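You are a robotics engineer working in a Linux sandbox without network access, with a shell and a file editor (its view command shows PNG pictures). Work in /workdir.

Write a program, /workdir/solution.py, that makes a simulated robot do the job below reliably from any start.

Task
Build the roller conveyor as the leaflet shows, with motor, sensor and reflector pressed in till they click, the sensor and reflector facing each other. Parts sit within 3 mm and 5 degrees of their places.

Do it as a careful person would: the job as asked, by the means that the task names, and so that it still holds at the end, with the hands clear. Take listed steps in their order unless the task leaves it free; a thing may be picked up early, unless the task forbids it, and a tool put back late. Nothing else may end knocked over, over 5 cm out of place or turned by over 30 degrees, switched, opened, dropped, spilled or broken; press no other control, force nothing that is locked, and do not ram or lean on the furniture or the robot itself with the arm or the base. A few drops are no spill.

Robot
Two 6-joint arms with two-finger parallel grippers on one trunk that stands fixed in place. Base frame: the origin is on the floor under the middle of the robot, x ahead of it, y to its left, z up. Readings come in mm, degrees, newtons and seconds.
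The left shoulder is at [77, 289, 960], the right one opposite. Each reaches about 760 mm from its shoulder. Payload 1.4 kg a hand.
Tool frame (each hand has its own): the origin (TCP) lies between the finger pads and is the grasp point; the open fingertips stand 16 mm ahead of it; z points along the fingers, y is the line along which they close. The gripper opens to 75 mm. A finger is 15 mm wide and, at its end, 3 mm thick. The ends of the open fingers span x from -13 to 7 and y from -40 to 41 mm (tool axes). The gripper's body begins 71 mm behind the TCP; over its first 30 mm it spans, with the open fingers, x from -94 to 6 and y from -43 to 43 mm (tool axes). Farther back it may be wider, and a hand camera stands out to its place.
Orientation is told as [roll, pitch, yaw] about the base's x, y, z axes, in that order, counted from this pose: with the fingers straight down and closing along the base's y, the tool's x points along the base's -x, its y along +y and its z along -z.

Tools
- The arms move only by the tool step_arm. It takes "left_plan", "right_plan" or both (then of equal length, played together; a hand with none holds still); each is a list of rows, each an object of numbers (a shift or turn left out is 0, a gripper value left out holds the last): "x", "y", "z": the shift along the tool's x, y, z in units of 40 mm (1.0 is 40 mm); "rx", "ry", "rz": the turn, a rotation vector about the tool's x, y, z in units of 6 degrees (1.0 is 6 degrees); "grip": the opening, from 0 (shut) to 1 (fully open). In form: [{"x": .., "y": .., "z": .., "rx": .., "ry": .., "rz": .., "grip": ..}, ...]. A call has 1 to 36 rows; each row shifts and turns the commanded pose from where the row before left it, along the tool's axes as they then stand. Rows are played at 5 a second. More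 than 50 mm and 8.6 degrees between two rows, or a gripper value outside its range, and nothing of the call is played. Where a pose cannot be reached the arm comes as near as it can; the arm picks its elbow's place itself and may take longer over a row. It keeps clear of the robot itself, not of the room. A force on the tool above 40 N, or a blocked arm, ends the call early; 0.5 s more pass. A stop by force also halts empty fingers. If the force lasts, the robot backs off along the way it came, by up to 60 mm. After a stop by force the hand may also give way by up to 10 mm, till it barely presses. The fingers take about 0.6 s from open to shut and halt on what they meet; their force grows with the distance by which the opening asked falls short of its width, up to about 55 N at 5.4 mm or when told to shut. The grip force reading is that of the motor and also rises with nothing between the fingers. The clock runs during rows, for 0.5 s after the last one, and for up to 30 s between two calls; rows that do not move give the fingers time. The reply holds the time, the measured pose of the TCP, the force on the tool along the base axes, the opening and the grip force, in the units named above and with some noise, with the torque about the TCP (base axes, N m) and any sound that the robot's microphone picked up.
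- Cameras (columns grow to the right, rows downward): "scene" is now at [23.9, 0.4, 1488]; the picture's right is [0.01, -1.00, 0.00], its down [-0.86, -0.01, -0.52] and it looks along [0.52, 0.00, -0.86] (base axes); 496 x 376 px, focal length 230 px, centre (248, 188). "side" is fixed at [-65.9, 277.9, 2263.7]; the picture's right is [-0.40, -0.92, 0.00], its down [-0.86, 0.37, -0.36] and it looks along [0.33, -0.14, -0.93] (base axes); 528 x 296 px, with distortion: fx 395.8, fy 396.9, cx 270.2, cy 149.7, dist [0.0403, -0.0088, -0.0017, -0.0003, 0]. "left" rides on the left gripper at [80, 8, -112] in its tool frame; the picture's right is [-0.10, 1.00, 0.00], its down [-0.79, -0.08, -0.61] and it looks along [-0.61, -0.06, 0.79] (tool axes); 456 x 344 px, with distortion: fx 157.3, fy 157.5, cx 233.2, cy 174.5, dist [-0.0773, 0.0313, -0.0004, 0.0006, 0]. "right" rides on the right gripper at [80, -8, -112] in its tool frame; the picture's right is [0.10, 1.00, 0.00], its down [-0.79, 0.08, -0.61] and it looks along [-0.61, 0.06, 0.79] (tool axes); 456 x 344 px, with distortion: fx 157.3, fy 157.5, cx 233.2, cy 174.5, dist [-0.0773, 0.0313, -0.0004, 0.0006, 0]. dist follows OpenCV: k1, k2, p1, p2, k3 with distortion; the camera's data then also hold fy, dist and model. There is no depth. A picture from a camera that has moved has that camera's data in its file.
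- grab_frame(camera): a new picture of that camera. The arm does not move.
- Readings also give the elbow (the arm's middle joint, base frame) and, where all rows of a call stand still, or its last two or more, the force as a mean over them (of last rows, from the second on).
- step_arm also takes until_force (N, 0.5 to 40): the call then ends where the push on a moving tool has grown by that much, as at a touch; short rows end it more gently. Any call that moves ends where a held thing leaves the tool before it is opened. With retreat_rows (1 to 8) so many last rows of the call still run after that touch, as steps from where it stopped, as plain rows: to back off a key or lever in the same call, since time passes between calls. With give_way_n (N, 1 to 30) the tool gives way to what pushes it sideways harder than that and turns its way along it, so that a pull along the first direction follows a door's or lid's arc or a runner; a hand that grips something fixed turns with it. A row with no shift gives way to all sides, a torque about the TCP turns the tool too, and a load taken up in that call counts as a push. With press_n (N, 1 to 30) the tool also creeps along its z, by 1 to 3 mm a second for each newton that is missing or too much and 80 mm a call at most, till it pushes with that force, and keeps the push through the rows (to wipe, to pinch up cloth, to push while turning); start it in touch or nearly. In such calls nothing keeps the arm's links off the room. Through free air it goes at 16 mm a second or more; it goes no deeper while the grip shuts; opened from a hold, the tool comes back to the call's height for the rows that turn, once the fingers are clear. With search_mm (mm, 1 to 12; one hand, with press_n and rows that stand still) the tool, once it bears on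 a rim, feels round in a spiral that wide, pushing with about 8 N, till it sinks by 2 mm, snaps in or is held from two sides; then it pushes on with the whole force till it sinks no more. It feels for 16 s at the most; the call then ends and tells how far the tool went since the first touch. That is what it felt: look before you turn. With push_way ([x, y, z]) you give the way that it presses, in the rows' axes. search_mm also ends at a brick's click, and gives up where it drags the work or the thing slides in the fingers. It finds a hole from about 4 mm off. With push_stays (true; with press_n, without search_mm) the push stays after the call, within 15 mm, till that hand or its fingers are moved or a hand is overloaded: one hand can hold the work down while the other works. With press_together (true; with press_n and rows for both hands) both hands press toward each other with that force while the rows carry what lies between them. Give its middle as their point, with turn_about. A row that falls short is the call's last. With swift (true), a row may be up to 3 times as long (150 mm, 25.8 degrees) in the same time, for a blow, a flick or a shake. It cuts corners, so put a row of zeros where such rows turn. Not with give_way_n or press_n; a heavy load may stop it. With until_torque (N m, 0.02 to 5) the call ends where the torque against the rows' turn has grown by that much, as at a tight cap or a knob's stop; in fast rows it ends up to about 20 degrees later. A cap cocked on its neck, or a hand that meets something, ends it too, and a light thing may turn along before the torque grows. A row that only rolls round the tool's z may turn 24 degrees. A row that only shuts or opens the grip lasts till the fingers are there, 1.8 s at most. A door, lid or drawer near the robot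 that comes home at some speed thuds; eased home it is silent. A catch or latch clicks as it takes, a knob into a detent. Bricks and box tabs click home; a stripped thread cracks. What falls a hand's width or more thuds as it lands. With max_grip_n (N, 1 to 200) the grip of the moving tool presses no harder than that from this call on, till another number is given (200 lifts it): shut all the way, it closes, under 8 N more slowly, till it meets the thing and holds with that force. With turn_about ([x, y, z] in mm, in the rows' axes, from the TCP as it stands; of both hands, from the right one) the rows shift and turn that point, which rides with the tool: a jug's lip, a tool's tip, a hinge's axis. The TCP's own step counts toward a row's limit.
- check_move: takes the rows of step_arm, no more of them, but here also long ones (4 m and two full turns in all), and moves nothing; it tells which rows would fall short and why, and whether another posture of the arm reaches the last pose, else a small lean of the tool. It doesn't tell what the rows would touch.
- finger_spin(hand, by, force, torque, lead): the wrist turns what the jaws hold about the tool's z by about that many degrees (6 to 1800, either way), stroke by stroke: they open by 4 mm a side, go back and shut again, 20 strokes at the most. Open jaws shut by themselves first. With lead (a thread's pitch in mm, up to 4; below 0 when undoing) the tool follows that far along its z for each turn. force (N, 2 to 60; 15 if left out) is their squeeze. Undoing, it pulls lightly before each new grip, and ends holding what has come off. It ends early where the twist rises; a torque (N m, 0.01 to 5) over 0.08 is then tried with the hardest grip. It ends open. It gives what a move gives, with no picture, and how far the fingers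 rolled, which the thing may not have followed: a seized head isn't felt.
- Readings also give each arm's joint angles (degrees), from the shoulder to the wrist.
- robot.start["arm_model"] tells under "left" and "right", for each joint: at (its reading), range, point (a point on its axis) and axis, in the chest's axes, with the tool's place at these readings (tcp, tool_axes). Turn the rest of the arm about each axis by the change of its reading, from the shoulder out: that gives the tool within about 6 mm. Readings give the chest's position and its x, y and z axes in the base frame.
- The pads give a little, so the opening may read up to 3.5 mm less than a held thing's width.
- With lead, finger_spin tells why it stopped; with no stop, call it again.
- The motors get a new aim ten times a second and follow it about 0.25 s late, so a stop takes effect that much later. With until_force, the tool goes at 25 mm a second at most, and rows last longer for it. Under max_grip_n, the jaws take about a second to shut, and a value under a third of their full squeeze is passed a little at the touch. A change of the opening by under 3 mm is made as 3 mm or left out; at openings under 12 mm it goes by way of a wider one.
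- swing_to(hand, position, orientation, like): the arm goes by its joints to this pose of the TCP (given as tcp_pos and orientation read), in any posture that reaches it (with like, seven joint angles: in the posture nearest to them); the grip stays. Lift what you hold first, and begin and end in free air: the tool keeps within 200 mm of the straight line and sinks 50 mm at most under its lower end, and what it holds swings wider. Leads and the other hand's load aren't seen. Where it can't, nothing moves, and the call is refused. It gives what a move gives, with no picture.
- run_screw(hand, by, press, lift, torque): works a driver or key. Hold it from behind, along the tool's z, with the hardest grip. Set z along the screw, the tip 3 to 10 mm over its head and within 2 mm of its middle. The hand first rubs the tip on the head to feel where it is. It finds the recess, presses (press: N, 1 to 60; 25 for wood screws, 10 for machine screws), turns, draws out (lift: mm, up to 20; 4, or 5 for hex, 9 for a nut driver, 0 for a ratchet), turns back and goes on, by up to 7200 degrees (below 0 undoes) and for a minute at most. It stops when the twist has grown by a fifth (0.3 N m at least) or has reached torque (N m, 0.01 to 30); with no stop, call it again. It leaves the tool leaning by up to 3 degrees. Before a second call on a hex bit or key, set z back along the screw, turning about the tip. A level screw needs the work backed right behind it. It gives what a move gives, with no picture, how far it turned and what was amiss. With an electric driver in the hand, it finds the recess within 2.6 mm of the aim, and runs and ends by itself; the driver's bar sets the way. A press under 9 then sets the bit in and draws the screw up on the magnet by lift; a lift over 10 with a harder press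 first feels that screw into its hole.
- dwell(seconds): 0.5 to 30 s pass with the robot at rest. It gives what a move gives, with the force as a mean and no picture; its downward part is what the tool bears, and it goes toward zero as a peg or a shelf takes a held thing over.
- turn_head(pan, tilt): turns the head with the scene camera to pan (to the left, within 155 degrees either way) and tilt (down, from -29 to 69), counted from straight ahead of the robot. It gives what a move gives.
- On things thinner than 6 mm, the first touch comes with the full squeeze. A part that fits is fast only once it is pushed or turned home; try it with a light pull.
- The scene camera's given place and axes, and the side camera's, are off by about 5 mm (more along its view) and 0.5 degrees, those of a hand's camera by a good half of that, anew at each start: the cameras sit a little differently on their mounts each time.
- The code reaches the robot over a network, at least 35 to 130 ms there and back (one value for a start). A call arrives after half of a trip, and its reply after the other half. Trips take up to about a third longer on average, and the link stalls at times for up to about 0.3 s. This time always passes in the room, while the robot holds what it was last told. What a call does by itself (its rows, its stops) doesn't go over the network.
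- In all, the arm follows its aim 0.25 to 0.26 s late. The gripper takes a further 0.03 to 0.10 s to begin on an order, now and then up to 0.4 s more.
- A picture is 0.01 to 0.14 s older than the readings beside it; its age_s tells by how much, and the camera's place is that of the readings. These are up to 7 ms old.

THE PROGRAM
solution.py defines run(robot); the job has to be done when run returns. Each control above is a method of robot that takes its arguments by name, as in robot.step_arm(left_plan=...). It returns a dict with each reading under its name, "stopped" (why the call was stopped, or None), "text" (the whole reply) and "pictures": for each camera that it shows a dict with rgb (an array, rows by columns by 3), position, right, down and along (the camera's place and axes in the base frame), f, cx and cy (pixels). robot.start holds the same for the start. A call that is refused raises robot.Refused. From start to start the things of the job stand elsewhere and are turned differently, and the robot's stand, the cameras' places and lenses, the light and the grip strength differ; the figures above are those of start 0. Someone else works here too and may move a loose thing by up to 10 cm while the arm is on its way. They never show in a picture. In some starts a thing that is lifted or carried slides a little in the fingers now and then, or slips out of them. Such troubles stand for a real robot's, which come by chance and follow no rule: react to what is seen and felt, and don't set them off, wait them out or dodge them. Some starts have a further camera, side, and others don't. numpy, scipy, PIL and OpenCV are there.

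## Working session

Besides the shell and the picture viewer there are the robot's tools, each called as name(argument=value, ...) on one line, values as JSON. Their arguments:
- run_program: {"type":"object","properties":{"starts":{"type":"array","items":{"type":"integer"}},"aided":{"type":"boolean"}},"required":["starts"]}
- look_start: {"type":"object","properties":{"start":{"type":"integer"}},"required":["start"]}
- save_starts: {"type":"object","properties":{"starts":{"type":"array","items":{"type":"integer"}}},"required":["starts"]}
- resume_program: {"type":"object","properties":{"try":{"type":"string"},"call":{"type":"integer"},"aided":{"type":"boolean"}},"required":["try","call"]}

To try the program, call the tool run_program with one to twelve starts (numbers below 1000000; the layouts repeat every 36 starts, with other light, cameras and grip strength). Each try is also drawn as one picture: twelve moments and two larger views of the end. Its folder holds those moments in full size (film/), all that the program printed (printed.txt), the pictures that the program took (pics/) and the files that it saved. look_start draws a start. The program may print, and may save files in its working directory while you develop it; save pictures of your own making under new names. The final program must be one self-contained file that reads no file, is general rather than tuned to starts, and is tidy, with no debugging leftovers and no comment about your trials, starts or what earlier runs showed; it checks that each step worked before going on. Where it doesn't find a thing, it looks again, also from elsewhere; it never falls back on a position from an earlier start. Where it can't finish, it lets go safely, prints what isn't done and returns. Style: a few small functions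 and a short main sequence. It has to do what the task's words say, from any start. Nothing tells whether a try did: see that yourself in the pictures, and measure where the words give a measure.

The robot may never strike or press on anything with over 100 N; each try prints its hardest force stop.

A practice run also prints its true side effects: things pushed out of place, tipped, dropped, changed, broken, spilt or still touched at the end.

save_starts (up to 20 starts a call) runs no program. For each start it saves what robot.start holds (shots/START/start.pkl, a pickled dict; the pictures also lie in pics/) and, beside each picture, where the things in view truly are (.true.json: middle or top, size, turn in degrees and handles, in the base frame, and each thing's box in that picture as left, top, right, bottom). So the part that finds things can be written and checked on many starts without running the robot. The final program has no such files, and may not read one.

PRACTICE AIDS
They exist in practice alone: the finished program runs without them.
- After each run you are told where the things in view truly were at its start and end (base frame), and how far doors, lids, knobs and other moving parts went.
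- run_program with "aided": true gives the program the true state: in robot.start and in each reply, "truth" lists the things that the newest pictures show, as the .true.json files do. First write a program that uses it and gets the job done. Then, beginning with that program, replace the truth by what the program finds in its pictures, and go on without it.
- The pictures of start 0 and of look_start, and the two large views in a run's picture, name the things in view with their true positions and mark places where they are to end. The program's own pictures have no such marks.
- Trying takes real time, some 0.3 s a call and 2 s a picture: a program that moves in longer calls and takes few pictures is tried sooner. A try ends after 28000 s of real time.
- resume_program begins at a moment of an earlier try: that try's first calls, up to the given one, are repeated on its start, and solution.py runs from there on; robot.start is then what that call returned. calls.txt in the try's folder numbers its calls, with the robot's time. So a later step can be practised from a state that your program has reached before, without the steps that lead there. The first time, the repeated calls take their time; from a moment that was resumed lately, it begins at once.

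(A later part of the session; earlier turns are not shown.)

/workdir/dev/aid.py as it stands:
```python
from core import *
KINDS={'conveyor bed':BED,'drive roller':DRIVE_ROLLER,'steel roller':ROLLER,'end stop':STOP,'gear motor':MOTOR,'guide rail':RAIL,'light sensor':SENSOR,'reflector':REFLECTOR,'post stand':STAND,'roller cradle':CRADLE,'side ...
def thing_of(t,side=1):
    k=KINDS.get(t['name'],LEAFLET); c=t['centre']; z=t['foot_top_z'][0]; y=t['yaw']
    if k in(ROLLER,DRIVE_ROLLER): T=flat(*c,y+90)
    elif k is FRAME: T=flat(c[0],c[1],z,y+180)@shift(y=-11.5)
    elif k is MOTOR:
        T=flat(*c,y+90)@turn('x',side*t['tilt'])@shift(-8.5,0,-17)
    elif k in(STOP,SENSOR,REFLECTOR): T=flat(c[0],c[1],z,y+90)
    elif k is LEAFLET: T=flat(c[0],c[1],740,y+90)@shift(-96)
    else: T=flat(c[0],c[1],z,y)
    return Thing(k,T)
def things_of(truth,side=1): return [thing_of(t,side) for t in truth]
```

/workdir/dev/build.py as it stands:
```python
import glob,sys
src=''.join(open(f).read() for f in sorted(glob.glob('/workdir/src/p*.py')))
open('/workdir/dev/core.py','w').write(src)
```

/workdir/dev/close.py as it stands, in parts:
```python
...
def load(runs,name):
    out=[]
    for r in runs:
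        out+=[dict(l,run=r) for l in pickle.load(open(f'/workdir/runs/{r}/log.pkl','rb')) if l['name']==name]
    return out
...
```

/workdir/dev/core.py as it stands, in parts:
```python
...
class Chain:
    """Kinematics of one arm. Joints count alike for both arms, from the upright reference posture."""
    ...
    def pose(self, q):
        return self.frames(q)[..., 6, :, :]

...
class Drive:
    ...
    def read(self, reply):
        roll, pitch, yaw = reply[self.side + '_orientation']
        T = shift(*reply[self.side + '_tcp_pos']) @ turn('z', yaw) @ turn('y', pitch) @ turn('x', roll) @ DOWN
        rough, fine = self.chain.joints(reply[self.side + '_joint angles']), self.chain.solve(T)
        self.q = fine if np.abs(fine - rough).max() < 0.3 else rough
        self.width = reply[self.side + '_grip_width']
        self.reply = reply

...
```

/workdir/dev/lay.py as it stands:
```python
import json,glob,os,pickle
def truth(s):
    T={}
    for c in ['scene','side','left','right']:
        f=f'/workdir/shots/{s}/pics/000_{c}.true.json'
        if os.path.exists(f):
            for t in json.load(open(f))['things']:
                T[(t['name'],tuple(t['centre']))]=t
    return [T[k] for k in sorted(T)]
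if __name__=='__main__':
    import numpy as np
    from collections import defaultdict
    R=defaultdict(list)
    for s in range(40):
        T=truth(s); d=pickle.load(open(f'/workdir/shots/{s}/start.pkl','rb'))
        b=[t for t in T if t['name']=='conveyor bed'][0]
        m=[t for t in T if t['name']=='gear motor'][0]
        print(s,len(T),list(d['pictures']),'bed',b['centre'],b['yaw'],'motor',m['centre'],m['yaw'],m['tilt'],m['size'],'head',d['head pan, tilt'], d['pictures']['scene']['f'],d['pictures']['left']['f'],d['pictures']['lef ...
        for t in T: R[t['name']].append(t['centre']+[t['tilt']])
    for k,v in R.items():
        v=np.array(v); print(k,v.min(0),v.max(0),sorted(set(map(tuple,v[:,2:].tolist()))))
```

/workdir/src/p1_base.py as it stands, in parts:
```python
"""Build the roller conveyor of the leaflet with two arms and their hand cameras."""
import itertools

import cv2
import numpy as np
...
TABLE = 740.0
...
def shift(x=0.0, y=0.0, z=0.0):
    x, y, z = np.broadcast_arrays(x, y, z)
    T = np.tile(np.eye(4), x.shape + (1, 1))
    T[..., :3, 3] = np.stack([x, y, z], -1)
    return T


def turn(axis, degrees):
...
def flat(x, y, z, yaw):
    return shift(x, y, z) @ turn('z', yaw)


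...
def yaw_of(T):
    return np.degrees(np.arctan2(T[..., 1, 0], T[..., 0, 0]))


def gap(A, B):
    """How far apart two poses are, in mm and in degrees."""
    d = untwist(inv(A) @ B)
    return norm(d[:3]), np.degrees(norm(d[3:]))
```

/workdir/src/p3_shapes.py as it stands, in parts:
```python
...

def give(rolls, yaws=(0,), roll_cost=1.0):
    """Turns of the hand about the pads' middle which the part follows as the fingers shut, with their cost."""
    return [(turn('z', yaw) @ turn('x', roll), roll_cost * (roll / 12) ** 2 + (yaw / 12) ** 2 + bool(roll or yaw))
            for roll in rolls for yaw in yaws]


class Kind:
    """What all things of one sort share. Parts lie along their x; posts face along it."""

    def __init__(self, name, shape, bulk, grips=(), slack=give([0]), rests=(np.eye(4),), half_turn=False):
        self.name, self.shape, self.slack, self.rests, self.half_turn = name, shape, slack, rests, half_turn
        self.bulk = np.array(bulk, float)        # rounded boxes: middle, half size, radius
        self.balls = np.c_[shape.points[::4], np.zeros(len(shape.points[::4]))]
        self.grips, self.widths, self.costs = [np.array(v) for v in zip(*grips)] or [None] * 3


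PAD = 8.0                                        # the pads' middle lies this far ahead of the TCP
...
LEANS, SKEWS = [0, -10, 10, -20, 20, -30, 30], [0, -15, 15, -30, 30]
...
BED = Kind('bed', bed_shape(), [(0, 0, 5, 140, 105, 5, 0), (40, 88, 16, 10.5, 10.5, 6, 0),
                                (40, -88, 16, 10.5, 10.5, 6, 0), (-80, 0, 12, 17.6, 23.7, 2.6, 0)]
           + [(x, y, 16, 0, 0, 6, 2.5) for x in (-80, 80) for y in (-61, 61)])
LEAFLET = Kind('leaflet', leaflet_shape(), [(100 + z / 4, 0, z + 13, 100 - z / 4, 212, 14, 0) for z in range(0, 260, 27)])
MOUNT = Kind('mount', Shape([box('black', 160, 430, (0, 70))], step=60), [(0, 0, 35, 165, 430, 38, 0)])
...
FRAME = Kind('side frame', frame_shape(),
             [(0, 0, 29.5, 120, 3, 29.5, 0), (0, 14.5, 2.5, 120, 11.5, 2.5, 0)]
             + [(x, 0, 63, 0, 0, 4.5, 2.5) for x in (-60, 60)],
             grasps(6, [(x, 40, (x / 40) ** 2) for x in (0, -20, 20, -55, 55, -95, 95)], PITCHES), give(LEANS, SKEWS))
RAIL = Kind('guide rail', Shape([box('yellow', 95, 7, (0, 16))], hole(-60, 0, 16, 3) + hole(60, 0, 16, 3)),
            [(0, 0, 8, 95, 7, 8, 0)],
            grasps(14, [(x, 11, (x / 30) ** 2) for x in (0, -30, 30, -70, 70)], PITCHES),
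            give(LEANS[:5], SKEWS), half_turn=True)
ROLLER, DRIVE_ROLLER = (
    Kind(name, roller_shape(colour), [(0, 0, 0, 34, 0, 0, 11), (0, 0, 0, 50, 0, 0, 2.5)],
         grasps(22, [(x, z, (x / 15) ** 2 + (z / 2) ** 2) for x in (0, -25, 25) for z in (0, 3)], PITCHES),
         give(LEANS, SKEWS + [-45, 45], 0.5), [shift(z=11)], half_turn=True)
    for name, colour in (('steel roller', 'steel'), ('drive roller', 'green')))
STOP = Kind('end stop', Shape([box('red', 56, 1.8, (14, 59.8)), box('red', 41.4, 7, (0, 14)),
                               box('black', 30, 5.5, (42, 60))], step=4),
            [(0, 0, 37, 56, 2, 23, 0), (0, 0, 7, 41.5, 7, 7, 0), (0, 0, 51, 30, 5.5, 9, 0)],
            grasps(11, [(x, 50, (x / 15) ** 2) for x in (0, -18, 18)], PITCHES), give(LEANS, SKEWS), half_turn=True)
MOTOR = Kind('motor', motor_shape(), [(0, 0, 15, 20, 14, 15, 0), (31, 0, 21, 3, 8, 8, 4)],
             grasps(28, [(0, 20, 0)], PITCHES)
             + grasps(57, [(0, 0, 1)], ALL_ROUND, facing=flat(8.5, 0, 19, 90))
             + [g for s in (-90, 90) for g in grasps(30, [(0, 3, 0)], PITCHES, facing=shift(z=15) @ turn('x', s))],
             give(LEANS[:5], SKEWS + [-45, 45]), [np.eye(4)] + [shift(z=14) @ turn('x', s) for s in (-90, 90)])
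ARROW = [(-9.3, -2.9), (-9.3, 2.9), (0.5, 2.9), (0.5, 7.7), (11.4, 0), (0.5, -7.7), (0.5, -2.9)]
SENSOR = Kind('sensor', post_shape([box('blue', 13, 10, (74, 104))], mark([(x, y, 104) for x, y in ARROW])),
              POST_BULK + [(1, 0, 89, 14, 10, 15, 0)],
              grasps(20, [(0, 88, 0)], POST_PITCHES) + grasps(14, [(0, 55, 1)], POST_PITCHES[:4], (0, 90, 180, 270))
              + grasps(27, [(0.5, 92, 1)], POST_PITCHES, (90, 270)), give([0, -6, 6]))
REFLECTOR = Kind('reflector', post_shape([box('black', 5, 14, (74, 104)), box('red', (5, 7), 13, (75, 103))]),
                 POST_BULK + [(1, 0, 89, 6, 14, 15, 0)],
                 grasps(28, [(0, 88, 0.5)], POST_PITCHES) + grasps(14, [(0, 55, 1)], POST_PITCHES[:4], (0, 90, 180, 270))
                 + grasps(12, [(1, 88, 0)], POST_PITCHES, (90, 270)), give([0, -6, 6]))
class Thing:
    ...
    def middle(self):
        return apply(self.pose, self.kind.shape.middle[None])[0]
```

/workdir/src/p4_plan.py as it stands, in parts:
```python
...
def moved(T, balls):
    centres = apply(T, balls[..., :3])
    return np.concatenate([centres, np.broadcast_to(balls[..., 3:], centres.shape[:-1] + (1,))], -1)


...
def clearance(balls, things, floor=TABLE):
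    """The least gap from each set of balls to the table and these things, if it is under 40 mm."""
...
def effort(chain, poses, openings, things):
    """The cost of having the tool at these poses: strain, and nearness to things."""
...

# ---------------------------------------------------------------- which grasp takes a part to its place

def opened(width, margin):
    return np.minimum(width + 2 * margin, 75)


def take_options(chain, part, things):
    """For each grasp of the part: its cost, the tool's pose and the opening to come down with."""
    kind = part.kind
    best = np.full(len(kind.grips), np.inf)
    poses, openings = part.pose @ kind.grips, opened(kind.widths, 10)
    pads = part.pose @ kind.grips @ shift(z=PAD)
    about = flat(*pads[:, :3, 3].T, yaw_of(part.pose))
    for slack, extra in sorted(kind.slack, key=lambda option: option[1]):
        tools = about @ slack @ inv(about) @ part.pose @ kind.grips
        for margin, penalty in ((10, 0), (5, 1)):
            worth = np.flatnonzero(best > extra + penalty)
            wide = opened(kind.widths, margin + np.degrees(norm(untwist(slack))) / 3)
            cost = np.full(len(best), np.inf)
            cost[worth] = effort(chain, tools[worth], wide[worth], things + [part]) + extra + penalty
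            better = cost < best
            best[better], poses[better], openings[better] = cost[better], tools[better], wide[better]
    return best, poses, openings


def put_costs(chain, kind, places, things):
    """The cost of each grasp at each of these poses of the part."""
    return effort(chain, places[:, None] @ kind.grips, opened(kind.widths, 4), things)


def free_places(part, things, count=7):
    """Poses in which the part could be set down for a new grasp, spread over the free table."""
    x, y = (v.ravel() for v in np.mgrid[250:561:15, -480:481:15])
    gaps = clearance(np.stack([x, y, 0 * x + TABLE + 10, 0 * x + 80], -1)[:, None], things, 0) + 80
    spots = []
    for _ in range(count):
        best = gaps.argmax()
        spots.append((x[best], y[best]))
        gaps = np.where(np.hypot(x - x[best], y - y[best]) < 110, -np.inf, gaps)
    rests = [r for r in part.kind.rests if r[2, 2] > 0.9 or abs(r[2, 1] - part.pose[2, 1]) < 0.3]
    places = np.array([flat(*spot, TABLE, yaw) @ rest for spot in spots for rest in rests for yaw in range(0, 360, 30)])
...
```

```bash
cd /workdir; python - <<'EOF'
p='/workdir/src/p4_plan.py'; s=open(p).read()
s=s[:s.index("# ---------------------------------------------------------------- which grasp")]
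s+='''# ---------------------------------------------------------------- which grasp takes a part to its place

REGRASP, ASIDE = 6.0, 10.0                       # the cost of setting a part down again, and of moving another away

Take = namedtuple('Take', 'cost arm grasp tool opening')


def opened(width, margin):
    return np.minimum(width + 2 * margin, 75)


def best_take(chains, part, after, things):
    """The cheapest way to grasp the part, given what each arm and grasp will cost afterwards."""
    kind, best = part.kind, Take(np.inf, 0, 0, None, None)
    exact = part.pose @ kind.grips
    pads = exact @ shift(z=PAD)
    about = flat(*pads[:, :3, 3].T, np.degrees(np.arctan2(pads[:, 0, 1], -pads[:, 1, 1])))
    for lean, skew, extra in kind.slack:
        tools = about @ turn('z', skew) @ turn('x', lean) @ inv(about) @ exact
        for (arm, chain), (margin, penalty) in itertools.product(enumerate(chains), ((10, 0), (5, 1))):
            cost = after[arm] + kind.costs + extra + penalty
            worth = np.flatnonzero(cost < best.cost)
            wide = opened(kind.widths[worth], margin + abs(skew) / 3 + abs(lean) / 5)
            cost = cost[worth] + effort(chain, tools[worth], wide, things + [part])
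            if (cost < best.cost).any():
                i = cost.argmin()
                best = Take(cost[i], arm, worth[i], tools[worth[i]], wide[i])
    return best


def put_costs(chains, kind, places, things):
    """The cost of letting go at each of these poses of the part, by place, arm and grasp."""
    return np.stack([effort(chain, places[:, None] @ kind.grips, opened(kind.widths, 4), things) for chain in chains], 1)


def free_places(part, things, count=6):
    """Poses in which the part could be set down, spread over the free table."""
    x, y = (v.ravel() for v in np.mgrid[250:521:15, -480:481:15])
    gaps = clearance(np.stack([x, y, 0 * x + TABLE + 10, 0 * x + 80], -1)[:, None], things, 0)
    spots = []
    for _ in range(count):
        best = gaps.argmax()
        spots.append((x[best], y[best]))
        gaps = np.where(np.hypot(x - x[best], y - y[best]) < 120, -np.inf, gaps)
    rests = [r for r in part.kind.rests if r[2, 2] > 0.9 or abs(r[2, 1] - part.pose[2, 1]) < 0.3]
    places = np.array([flat(*spot, TABLE, yaw) @ rest for spot in spots for rest in rests for yaw in range(0, 360, 30)])
    return places[clearance(moved(places, part.kind.balls), things, 0) > 15]


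def detours(chains, part, seated, things):
    """Poses for letting go of the part over the table, and the cost of going on from each in one or two moves."""
    kind, spots = part.kind, free_places(part, things)
    again = put_costs(chains, kind, spots, things) + kind.costs + REGRASP
    onward = (again + seated).min((1, 2))
    places = np.concatenate([spots @ tip for tip, _ in kind.tips])
    extra = np.repeat([cost for _, cost in kind.tips], len(spots))
    puts = put_costs(chains, kind, places, things) + extra[:, None, None]
    twice = (again + (puts + np.tile(onward, len(kind.tips))[:, None, None]).min(0)).min((1, 2))
    onward = np.tile(np.minimum(onward, twice), len(kind.tips))
    return places, onward + extra, (puts + onward[:, None, None]).min(0)


def plan_take(chains, part, seats, things):
    """The grasp to begin with: one that also suits a seat, or else one that leads there by way of the table."""
    seated = put_costs(chains, part.kind, seats, things).min(0)
    take = best_take(chains, part, seated, things)
    if take.cost > REGRASP + 3:
        take = best_take(chains, part, np.minimum(seated, detours(chains, part, seated, things)[2]), things)
    return take


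def in_the_way(chains, part, things):
    """The fewest tall loose parts whose going would bring this one within easy reach."""
    tall = [t for t in things if t.kind.grips is not None and not t.fitted and t.kind.shape.middle[2] > 20]
    near = sorted(tall, key=lambda t: norm(t.middle - part.middle))[:3]
    options = [some for count in range(3) for some in itertools.combinations(near, count)]
    return min(options, key=lambda some: ASIDE * len(some)
               + best_take(chains, part, (0, 0), [t for t in things if t not in some]).cost)


'''
open(p,'w').write(s)
p='/workdir/src/p1_base.py'; s=open(p).read()
s=s.replace("import itertools\n","import itertools\nfrom collections import namedtuple\n")
open(p,'w').write(s)
p='/workdir/src/p3_shapes.py'; s=open(p).read()
a=s.index("def give("); b=s.index("class Kind:")
s=s[:a]+'''def give(leans, skews=(0,), lean_cost=1.0):
    """Leans and skews of the hand which a part follows as the fingers shut, cheapest first, with their cost."""
    return sorted([(lean, skew, lean_cost * (lean / 12) ** 2 + (skew / 12) ** 2 + bool(lean or skew))
                   for lean in leans for skew in skews], key=lambda option: option[2])


def tipped(degrees, half_width):
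    """A part's pose on one of its long bottom edges, from which it falls flat, and the cost of that."""
    edge = shift(y=-np.sign(degrees) * half_width)
    return edge @ turn('x', degrees) @ inv(edge), (degrees / 15) ** 2


'''+s[b:]
s=s.replace("rests=(np.eye(4),), half_turn=False):","rests=(np.eye(4),), tips=(), half_turn=False):")
s=s.replace("        self.bulk = np.array","        self.tips = [(np.eye(4), 0), *tips]\n        self.bulk = np.array")
s=s.replace("[shift(z=11)], half_turn=True)","[shift(z=11)], [tipped(a, 0) for a in (-20, 20)], True)")
s=s.replace("for s in (-90, 90)])\nARROW","for s in (-90, 90)],\n             [tipped(a, 14) for a in (-25, -12, 12, 25)])\nARROW")
open(p,'w').write(s)
EOF
cat > dev/pl1.py <<'EOF'
import sys,pickle,time
from aid import *
from lay import truth
def seats_of(kind,T):
    S=[T]+[T@turn('z',180)]*kind.half_turn
    if kind in(ROLLER,DRIVE_ROLLER): S=[s@turn('x',r) for s in S for r in LEANS]
    return np.array(S)
ORDER=[(MOTOR,flat(-80,0,10,90)),(FRAME,flat(0,46,10,0)),(FRAME,flat(0,-46,10,180)),(DRIVE_ROLLER,flat(-80,0,55.2,90))]+[(ROLLER,flat(x,0,55.2,90)) for x in(-40,0,40,80)]+[(RAIL,flat(0,y,68.8,0)) for y in(46,-46)]+[(STOP,flat(106,0,38.7,90)),(SENSOR,flat(40,-88,10,90)),(REFLECTOR,flat(40,88,10,-90))]
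def settle(kind,P):
    r=min(kind.rests,key=lambda r:norm(r[2,:3]-P[2,:3])); return flat(P[0,3],P[1,3],TABLE,yaw_of(P))@r
if __name__=='__main__':
  for s in map(int,sys.argv[1:]):
    d=pickle.load(open(f'../shots/{s}/start.pkl','rb')); chains=[Chain(d,h) for h in('left','right')]
    th=things_of(truth(s),1-2*(s%2)); bed=[t for t in th if t.kind is BED][0]
    if not any(t.kind is LEAFLET for t in th): th.append(Thing(LEAFLET,shift(max(bed.pose[0,3]+170,590),bed.pose[1,3],740)))
    th.append(Thing(MOUNT,shift(0,0,820)))
    out=[]; t0=time.time(); oth=lambda p:[t for t in th if t is not p]
    for kind,T in ORDER:
        S=seats_of(kind,bed.pose@T); txt=''
        C=[t for t in th if t.kind is kind and not t.fitted]
        if not C: out.append('-'); continue
        seated=put_costs(chains,kind,S,th).min(0)
        part=min(C,key=lambda p:best_take(chains,p,seated,oth(p)).cost) if len(C)>1 else C[0]
        for i in range(4):
            k=plan_take(chains,part,S,oth(part))
            if k.cost>15:
              B=in_the_way(chains,part,oth(part))
              for b in B:
                F=free_places(b,th); c=put_costs(chains,b.kind,F,oth(b)); k=best_take(chains,b,c.min(0),oth(b)); b.pose=F[c[:,k.arm,k.grasp].argmin()]; txt+=f'[{b.kind.name[:3]}{k.cost:.0f}]'
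              if B: k=plan_take(chains,part,S,oth(part))
            if k.tool is None: txt+='INF'; break
            dg=gap(k.tool,part.pose@kind.grips[k.grasp])[1]
            txt+='LR'[k.arm]+(f'{k.cost:.0f}')+(f'^{dg:.0f}' if dg>1 else '')
            c=effort(chains[k.arm],S@kind.grips[k.grasp],opened(kind.widths[k.grasp],4),oth(part)).min()
            if c<REGRASP: break
            P,on,_=detours(chains,part,seated,oth(part)); c2=on+effort(chains[k.arm],P@kind.grips[k.grasp],opened(kind.widths[k.grasp],4),oth(part))
            if c<c2.min(): break
            part.pose=settle(kind,P[c2.argmin()])
        part.pose=S[0]; part.fitted=True; out.append(txt)
    print(s,np.round(bed.pose[:2,3]),round(yaw_of(bed.pose)),' '.join(out),f'{time.time()-t0:.0f}s',flush=True)
EOF
python dev/build.py; cd dev;  export OMP_NUM_THREADS=1 OPENBLAS_NUM_THREADS=1; (timeout 560 python pl1.py $(seq 0 17) > /tmp/a.txt 2>&1 &); timeout 560 python pl1.py $(seq 18 35) > /tmp/b.txt 2>&1; sleep 20; cat /tmp/a.txt /tmp/b.txt
```

```text
0 [445.  -1.] -85 R12L4 L1 L3^10 R1 R1 R1 R1 R3 L2 L1 R0 R0 R2 14s
1 [348.  99.] 172 R11R0 L0 L7L0 R4 R1 R1 R1 R15^10R1 L1 L1 R0 L3 R1 29s
2 [425.  52.] -99 R12L1 L0 L7L0 R4 L0 R1 R3 R3 L1 L1 R0 R0 R1 17s
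3 [438.  58.] -89 R16L10L0 L0 L8^25 R4 L1 R1 R1 R1 L1 L1 R1 R0 R5^6 21s
4 [512. 184.] -95 L18L10L0 L1 L5^10 R8L1 L1 L4 R5 R4 L2 L1 R1 R2 R8L1 27s
5 [372.  32.] 168 R22^18L10L0 L0 L4^15 R1 R1 R1 R1 R3 L1 L1 R0 R2 R0 25s
6 [377. 101.] -92 R18R12R2 L0 L0 L1 R1 R3 R3 L6^10 L1 L1 R0 R0 R1 21s
7 [468. 194.] -2 R11L1 L0 L11L0 L2 L1 R3 R11^18 R14^10L1 L1 L1 L14^20 R2 L7 23s
8 [431. 117.] 92 R12R0 L1 L0 R3 R1 L1 R2 L5 L1 L1 R10L0 L8L0 R1 17s
9 [405. 108.] -82 R17R10L0 L0 L2^10 L4 L1 R1 R3 R3 L1 L16^30 R0 R0 R8R2 27s
10 [403. 130.] -9 R13^15R0 L3 L0 R4 L1 R1 R5 R10R2 L1 L1 R5^15 R0 L7^6 19s
11 [432. 131.] -175 L10L0 L1 L1 R5 L1 R1 R1 R1 L1 L1 R0 R5 R0 16s
12 [489.  67.] -85 R12L0 L1 L4^20 R4 L1 R1 R4 R4 L2 L1 R0 R0 R9L2 17s
13 [274. 180.] -93 L10L0 L0 L7L0 R3 R1 R5^10 R14L1 R10R1 L1 L1 R0 R1 R7R1 32s
14 [515.  98.] -92 R21^30L4 L1 L3 L1 L1 L1 R1 R4 L3 L1 R1 R0 R8L2 17s
18 [446.  79.] -89 L11L0 L0 L1 L1 R1 L1 R3 R10^18 L1 L1 R0 R0 R7^6 17s
19 [458. 191.] -95 R20^10R11L0 L0 L2 L5 L1 L1 R1 R3 L1 L1 R1 L1 L8L1 22s
20 [394.  43.] -96 R11L1 L0 L1 R8^18 R1 R1 R3 R3 L1 L1 R0 R0 R5 14s
21 [459. 127.] -169 R20L10L0 L0 L4^10 R5 R1 R1 R1 R3 L1 L1 R1 L2 R1 20s
22 [424.  65.] -86 L8^15 L0 L0 R4 L1 R1 R1 R3 L1 L1 R0 R0 R3 7s
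23 [512.  57.] -95 R16^15L0 L2 L8^25 R4 L1 R1 R4 R7^15 L4 L1 R0 R0 R9R2 17s
24 [517. 199.] -86 L1 L1 L1 L1 L1 L3 R4 R5 L2 L1 R2 R2 R8L1 8s
25 [457.  45.] -12 R19L10L0 L0 L2^10 R3 R1 R1 R2 R3 L1 L1 R2 R0 R8 24s
26 [341. 115.] 151 R17R10R0 L1 L4^15 R4 R1 L4 R4 R11R1 L1 L1 R0 R8R2 R1 32s
27 [520. 163.] -91 R25^30R10L0 L1 L2^10 L8 L1 L1 R2 R2 L2 L1 R1 R1 R8L1 21s
28 [490.  15.] 177 L13L3 L1 L2^10 R3 R1 R3 R4 R5 L2 L1 R1 R7L0 R1 15s
29 [418. 132.] -85 R19R12R2 L0 L1 R5 L0 L1 R1 R3 L1 L1 R0 R0 R9R2 20s
30 [369.  29.] -92 R14^15R0 L0 L0 R6^10 R1 R1 R5^10 L8^10 L1 L1 R0 R0 R1 16s
31 [443.  -8.] 157 R11R1 L3^15 L11^10R1 R1 R0 R4 R6^15 R22^45 L1 L1 R0 R4^6 R1 23s
32 [431. 158.] -86 L10L0 L0 L11^25 L1 R2 L3 R3 R7^10 L1 L1 R0 R0 R9R2 16s
33 [406.  57.] 155 R10L0 L0 L0 R4 R1 R1 R1 R4 L1 L1 R0 R7R1 R0 20s
34 [389.  -1.] 159 L6^18 L0 L0 R3 R0 R1 R1 R3 L1 L1 R0 R8^6 R1 8s
35 [485. -55.] -92 R2^10 L5^15 L1 R1 R1 R3 R6^15 R10^18 R2 L2 R0 R0 R2 9s
```

```bash
cd /workdir; cat /tmp/a.txt | tail -3
ls -lt dev/*.py | head -30; cat dev/t5.py dev/t4.py
```

```text
15 [494. -32.] 98 R11R0 L1 L2 R21^45 R1 R1 R4 R4 R1 L3 R1 R8L1 R1 20s
16 [385.  33.] 178 R16^15R1 L0 L7L0 R3 R1 R1 R1 R3 L1 L1 R1 R2 R0 17s
17 [454. 113.] -167 R22^15R11L1 L0 L3^10 L1 R1 R4 L5 R19^45 L1 L1 R0 L2 R1 28s
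-rw-r--r-- 1 agent agent 28591 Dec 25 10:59 dev/core.py
-rw-r--r-- 1 agent agent  2606 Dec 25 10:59 dev/pl1.py
-rw-r--r-- 1 agent agent   810 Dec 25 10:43 dev/aid.py
-rw-r--r-- 1 agent agent  2484 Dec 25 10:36 dev/f2.py
-rw-r--r-- 1 agent agent   960 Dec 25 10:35 dev/f1.py
-rw-r--r-- 1 agent agent   598 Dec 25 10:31 dev/s7.py
-rw-r--r-- 1 agent agent   791 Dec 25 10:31 dev/s6.py
-rw-r--r-- 1 agent agent   909 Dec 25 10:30 dev/s5.py
-rw-r--r-- 1 agent agent   884 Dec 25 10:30 dev/plot.py
-rw-r--r-- 1 agent agent  1596 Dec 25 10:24 dev/s4.py
-rw-r--r-- 1 agent agent   734 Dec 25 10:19 dev/s3.py
-rw-r--r-- 1 agent agent   137 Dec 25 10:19 dev/build.py
-rw-r--r-- 1 agent agent   575 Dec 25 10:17 dev/s2.py
-rw-r--r-- 1 agent agent   640 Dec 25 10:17 dev/s1.py
-rw-r--r-- 1 agent agent   660 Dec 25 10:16 dev/m6.py
-rw-r--r-- 1 agent agent  1385 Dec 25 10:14 dev/m5.py
-rw-r--r-- 1 agent agent   221 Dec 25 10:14 dev/m3.py
-rw-r--r-- 1 agent agent  1907 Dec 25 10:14 dev/m4.py
-rw-r--r-- 1 agent agent   290 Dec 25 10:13 dev/m2.py
-rw-r--r-- 1 agent agent  2231 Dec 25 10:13 dev/m1.py
-rw-r--r-- 1 agent agent   977 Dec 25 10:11 dev/m0.py
-rw-r--r-- 1 agent agent  1865 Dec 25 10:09 dev/t5.py
-rw-r--r-- 1 agent agent  1377 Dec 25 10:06 dev/t4.py
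-rw-r--r-- 1 agent agent  8577 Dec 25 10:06 dev/vis.py
-rw-r--r-- 1 agent agent  2131 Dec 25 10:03 dev/t3.py
-rw-r--r-- 1 agent agent  1438 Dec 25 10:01 dev/t2.py
-rw-r--r-- 1 agent agent  1473 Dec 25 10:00 dev/t1.py
-rw-r--r-- 1 agent agent  1783 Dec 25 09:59 dev/ba.py
-rw-r--r-- 1 agent agent   329 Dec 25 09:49 dev/close.py
-rw-r--r-- 1 agent agent   739 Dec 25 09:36 dev/sheet.py
import sys,pickle; sys.path.insert(0,'/workdir/dev')
exec(open('/workdir/dev/t3.py').read().split("for mode in [")[0])
from sheet import sheet
S=[box(-140,140,-105,105,2.5,10)]+[cyl(a*80,b*61,2.5,10,22.6,n=8) for a in(1,-1) for b in(1,-1)]
for b in(1,-1): S+=wall(40,b*88,10.55,10.55,3,10,22.2)
S+=wall(-80,0,17.6,23.7,2.4,10,14.6)
bed=Shape(S)


names=['fx','fy','cx','cy','k1','k2','p1','p2']; eps=np.array([.1,.1,.1,.1,1e-3,1e-3,1e-4,1e-4]); pri=np.array([5,5,5,5,.05,.05,.003,.003])
def setp(v,x):
    if not hasattr(v,'b'): v.b=(v.f.copy(),v.c.copy(),v.dist.copy())
    v.f=v.b[0]+x[:2]; v.c=v.b[1]+x[2:4]; v.dist=v.b[2]+np.r_[x[4:],0]
for st,h in [(0,'left'),(0,'right'),(2,'left'),(2,'right'),(30,'left'),(30,'right'),(5,'left'),(6,'left')]:
    L=[l for l in pickle.load(open(f'/workdir/runs/009_start{st}/log.pkl','rb'))[1:] if l['h']==h]
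    S=[o for o in O if (o['st'],o['h'])==(st,h)]
    for l,o in zip(L,S): o['v']=View(l['pic'])
    S=[o for o in S if o['q']>.65]
    x=np.zeros(8)
    for it in range(8):
        A=np.diag(1/pri**2); b=-x/pri**2; keep=[]; ss=0; ww=0
        for o in S:
            v=o['v']; setp(v,x)
            i,uv,n,d,w,Jm,size=observe(v,bed,o['T'],1,grip_hide); P=xf(o['T'],bed.P[i]); Jp=[]
            for k in range(8): setp(v,x+np.eye(8)[k]*eps[k]); Jp.append(((v.project(P)-uv)*n).sum(1)/eps[k])
            Jp=np.array(Jp).T; ss+=w@d**2; ww+=w.sum()
            H=inv((Jm.T*w)@Jm+1e-6*np.eye(6)); C=(Jm.T*w)@Jp; g=(Jm.T*w)@d
            A+=(Jp.T*w)@Jp-C.T@H@C; b+=(Jp.T*w)@d-C.T@H@g; keep.append((H,C,g))
        dx=np.linalg.solve(A,b); x+=dx
        for o,(H,C,g) in zip(S,keep): o['T']=o['T']@twist(H@(g-C@dx))
        if it==0: r0=np.sqrt(ss/ww)
    print(st,h,v.b[0],v.b[1],v.b[2][:2],'delta',x*[1,1,1,1,100,100,1e3,1e3],'rms %.3f %.3f'%(r0,np.sqrt(ss/ww)))
print(np.sqrt(np.diag(inv(A)))*[1,1,1,1,100,100,1e3,1e3])
import sys,pickle; sys.path.insert(0,'/workdir/dev')
exec(open('/workdir/dev/t3.py').read().split("for mode in [")[0])
from sheet import sheet
S=[box(-140,140,-105,105,2.5,10)]+[cyl(a*80,b*61,2.5,10,22.6,n=8) for a in(1,-1) for b in(1,-1)]
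for b in(1,-1): S+=wall(40,b*88,10.55,10.55,3,10,22.2)
S+=wall(-80,0,17.6,23.7,2.4,10,14.6)
bed=Shape(S)

exec(sys.argv[1]); R=[]; C=[]
for st,h,mode in [(0,'left','gd'),(2,'right','gd'),(30,'right','gd'),(5,'left','gd'),(6,'left','gd')]:
    L=[l for l in pickle.load(open(f'/workdir/runs/009_start{st}/log.pkl','rb'))[1:] if l['h']==h]
    S=[o for o in O if (o['st'],o['h'])==(st,h)]
    for l,o in zip(L,S): o['v']=View(l['pic'])
    x=np.zeros(33)
    for it in range(3):
        def res(x): return np.concatenate([np.linalg.cholesky(o['H']+1e-6*np.eye(6)).T@untwist(inv(o['T'])@model(x,o,mode))*.7 for o in S]+[x/sig])
        r=least_squares(res,x,loss='soft_l1',f_scale=2,max_nfev=12); x=r.x
        for o in S: o['T'],o['q'],o['H'],_=fit(o['v'],bed,model(r.x,o,mode),sigmas=(1.5,1,1,1,1,1,1),hide=grip_hide)
    C.append(r.cost)
    for o in S:
        a=inv(o['T'])@inv(o['X']); b=inv(model(r.x,o,mode))@inv(o['X']); e=untwist(inv(model(r.x,o,mode))@o['T'])
        R.append(np.r_[a[:3,3]-b[:3,3],e[:3],np.degrees(e[3:])])
R=np.array(R); print(sys.argv[1],np.round(C),'\n mean',R.mean(0),'\n mad ',1.48*np.median(np.abs(R),0))
```

```bash
cd /workdir; cat dev/t3.py; cat dev/s1.py; ls runs; cat runs/009_start0/calls.txt | head -20; python - <<'EOF'
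import pickle
L=pickle.load(open('/workdir/runs/009_start0/log.pkl','rb'))
print(L[0].keys()); print({k:v for k,v in L[1]['pic'].items() if k!='rgb'}); print(L[1]['r'])
EOF
```

```text
import sys,pickle; sys.path.insert(0,'/workdir/dev')
from ba import *
from kin import *
from scipy.optimize import least_squares
O=pickle.load(open('/workdir/dev/kerr.pkl','rb'))
def grav(k,q):
    T,P,A=k.fk(q,True)
    pts=[(1,(P[1]+P[2])/2,1.5),(2,(P[2]+P[3])/2,1.0),(3,P[3],.4),(3,P[4],.4),(4,P[5],.4),(5,xf(T,np.array([-40.,0,-90])),.7)]
    tau=np.zeros(6)
    for j,c,m in pts:
        for i in range(j+1): tau[i]+=np.cross(c-P[i],[0,0,-9.81*m])@A[i]/1000
    return tau
for o in O: o['tau']=grav(o['k'],o['qm'])
for a,o in zip([O[0]]+O[:-1],O): o['dir']=np.tanh((o['qm']-a['qm'])/2) if (a['st'],a['h'])==(o['st'],o['h']) else np.zeros(6)
print(np.array([o['tau'] for o in O]).mean(0),np.array([o['tau'] for o in O]).std(0))
def model(x,o,mode):
    q=o['qm']+x[:6]
    if 'g' in mode: q=q+x[12:18]*o['tau']
    if 's' in mode: q=q+x[21:27]*np.sin(np.radians(o['qm']))+x[27:33]*np.cos(np.radians(o['qm']))
    if 'b' in mode: q=q+x[21:27]*np.tanh(o['tau']/.05)
    if 'd' in mode: q=q+x[21:27]*o['dir']
    if 'l' in mode: q=q+x[27:33]*(o['qm']-[30,30,80,50,90,0])/50
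    C=o['k'].fk(q)@o['X']@twist(np.r_[x[6:9],np.radians(x[9:12])])
    return inv(C)@o['B']@flat(x[18],x[19],0,x[20])
sig=np.r_[[3]*6,2,2,3,.4,.4,.4,[1e-3,.3,.3,2,2,2],.4,.4,.3,[1]*12]
for mode in ['gd','gl','gdl']:
  print('mode',mode); R=[]
  for st in [0,2,5,6,20,30]:
    for h in['left','right']:
        S=[o for o in O if (o['st'],o['h'])==(st,h) and o['q']>.65]
        def res(x): return np.concatenate([np.linalg.cholesky(o['H']+1e-6*np.eye(6)).T@untwist(inv(o['T'])@model(x,o,mode))*.7 for o in S]+[x/sig])
        r=least_squares(res,np.zeros(33),loss='soft_l1',f_scale=2)
        E=[]
        for o in S:
            a=inv(o['T'])@inv(o['X']); b=inv(model(r.x,o,mode))@inv(o['X']); E.append(np.r_[a[:3,3]-b[:3,3],np.degrees(untwist(a@inv(b))[3:])])
        E=np.array(E); R.append(np.sqrt((E**2).mean(0)))
        if mode in('gdl',): print(st,h[0],'%.0f'%r.cost,'d',r.x[21:27],'l',r.x[27:33])
        R[-1]=np.r_[R[-1],r.cost]
  print(np.mean(R,0)); print('meas sigma',np.median([np.sqrt(np.diag(inv(o['H']))) for o in O],0)*[1,1,1,57,57,57])
from ba import *
from kin import *
import pickle
for st in(2,4):
  L=pickle.load(open(f'/workdir/runs/007_start{st}/log.pkl','rb')); S=pickle.load(open(f'/workdir/shots/{st}/start.pkl','rb'))
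  for h in('left','right'):
    k=Kin(S,h); X=[];Y=[]
    for l in L:
        if l['h']!=h or h+'_mean force' not in l['r']: continue
        T,P,A=k.fk(l['qm'],True); F=np.array(l['r'][h+'_mean force']); M=np.array(l['r'][h+'_torque'])
        Y.append(np.cross(A,T[:3,3]-P)@F/1000+A@M); X.append(np.radians(l['qc']-l['qm']))
    X,Y=np.array(X),np.array(Y)
    print(st,h,len(X),[np.polyfit(X[:,j],Y[:,j],1).round(2).tolist() for j in range(6)])
002_start1
004_start0
005_start13
006_start13
007_start2
007_start4
008_start0
008_start13
008_start3
008_start34
009_start0
009_start2
009_start20
009_start30
009_start5
009_start6
010_start0
010_start1
010_start7
010_start9
011_start0
011_start9
1 1.8 s swing_to
2 2.9 s swing_to
3 4.0 s turn_head
4 4.0 s grab_frame
5 5.9 s swing_to
6 7.7 s step_arm
7 8.7 s dwell
8 8.8 s grab_frame
9 10.1 s swing_to
10 12.7 s step_arm
11 13.7 s dwell
12 13.8 s grab_frame
13 14.9 s swing_to
14 16.4 s step_arm
15 17.5 s dwell
16 17.6 s grab_frame
17 19.2 s swing_to
18 20.8 s step_arm
19 21.8 s dwell
20 21.9 s grab_frame
dict_keys(['h', 'tag', 'pic', 'truth', 'r'])
{'position': array([349.4, 208.5, 973.9]), 'right': array([ 0.9959,  0.0511, -0.0746]), 'down': array([ 0.0903, -0.5254,  0.8461]), 'along': array([ 0.0041, -0.8493, -0.5278]), 'f': 157.3, 'cx': 233.2, 'cy': 174.5, 'fy': 157.5, 'dist': array([-0.0773,  0.0313, -0.0004,  0.0006,  0.    ]), 'model': 'radial', 'age_s': 0.014}
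{'stopped': None, 'time_s': 8.7, 'left_tcp_pos': [349.5, 94.8, 898.0], 'left_orientation': [-6.5, -19.6, -79.6], 'left_force': [0.6, 0.1, 2.3], 'left_mean force': [-0.31, 0.07, 1.92], 'left_torque': [0.08, 0.01, -0.01], 'left_grip_width': 0.0, 'left_gripper_force': 41.2, 'left_joint angles': [31.6, 18.9, 0.0, 100.6, 52.1, 71.1, -47.7], 'left_elbow': [149.9, 245.1, 1209.9], 'right_tcp_pos': [199.5, -562.2, 957.4], 'right_orientation': [-0.3, 0.8, -59.4], 'right_force': [2.2, -3.9, 2.3], 'right_mean force': [2.01, -3.78, 1.4], 'right_torque': [0.04, 0.02, 0.07], 'right_grip_width': 75.0, 'right_gripper_force': 0.0, 'right_joint angles': [-61.5, 16.0, 0.0, 91.5, 73.3, 90.3, -2.1], 'right_elbow': [104.0, -381.9, 1213.8], 'chest position': [0.0, 0.1, 960.2], 'chest axes': [[1.0, 0.0, 0.0], [0.0, 1.0, 0.0], [0.0, 0.0, 1.0]], 'head pan, tilt': [0.0, 60.0], 'pictures': {}}
```

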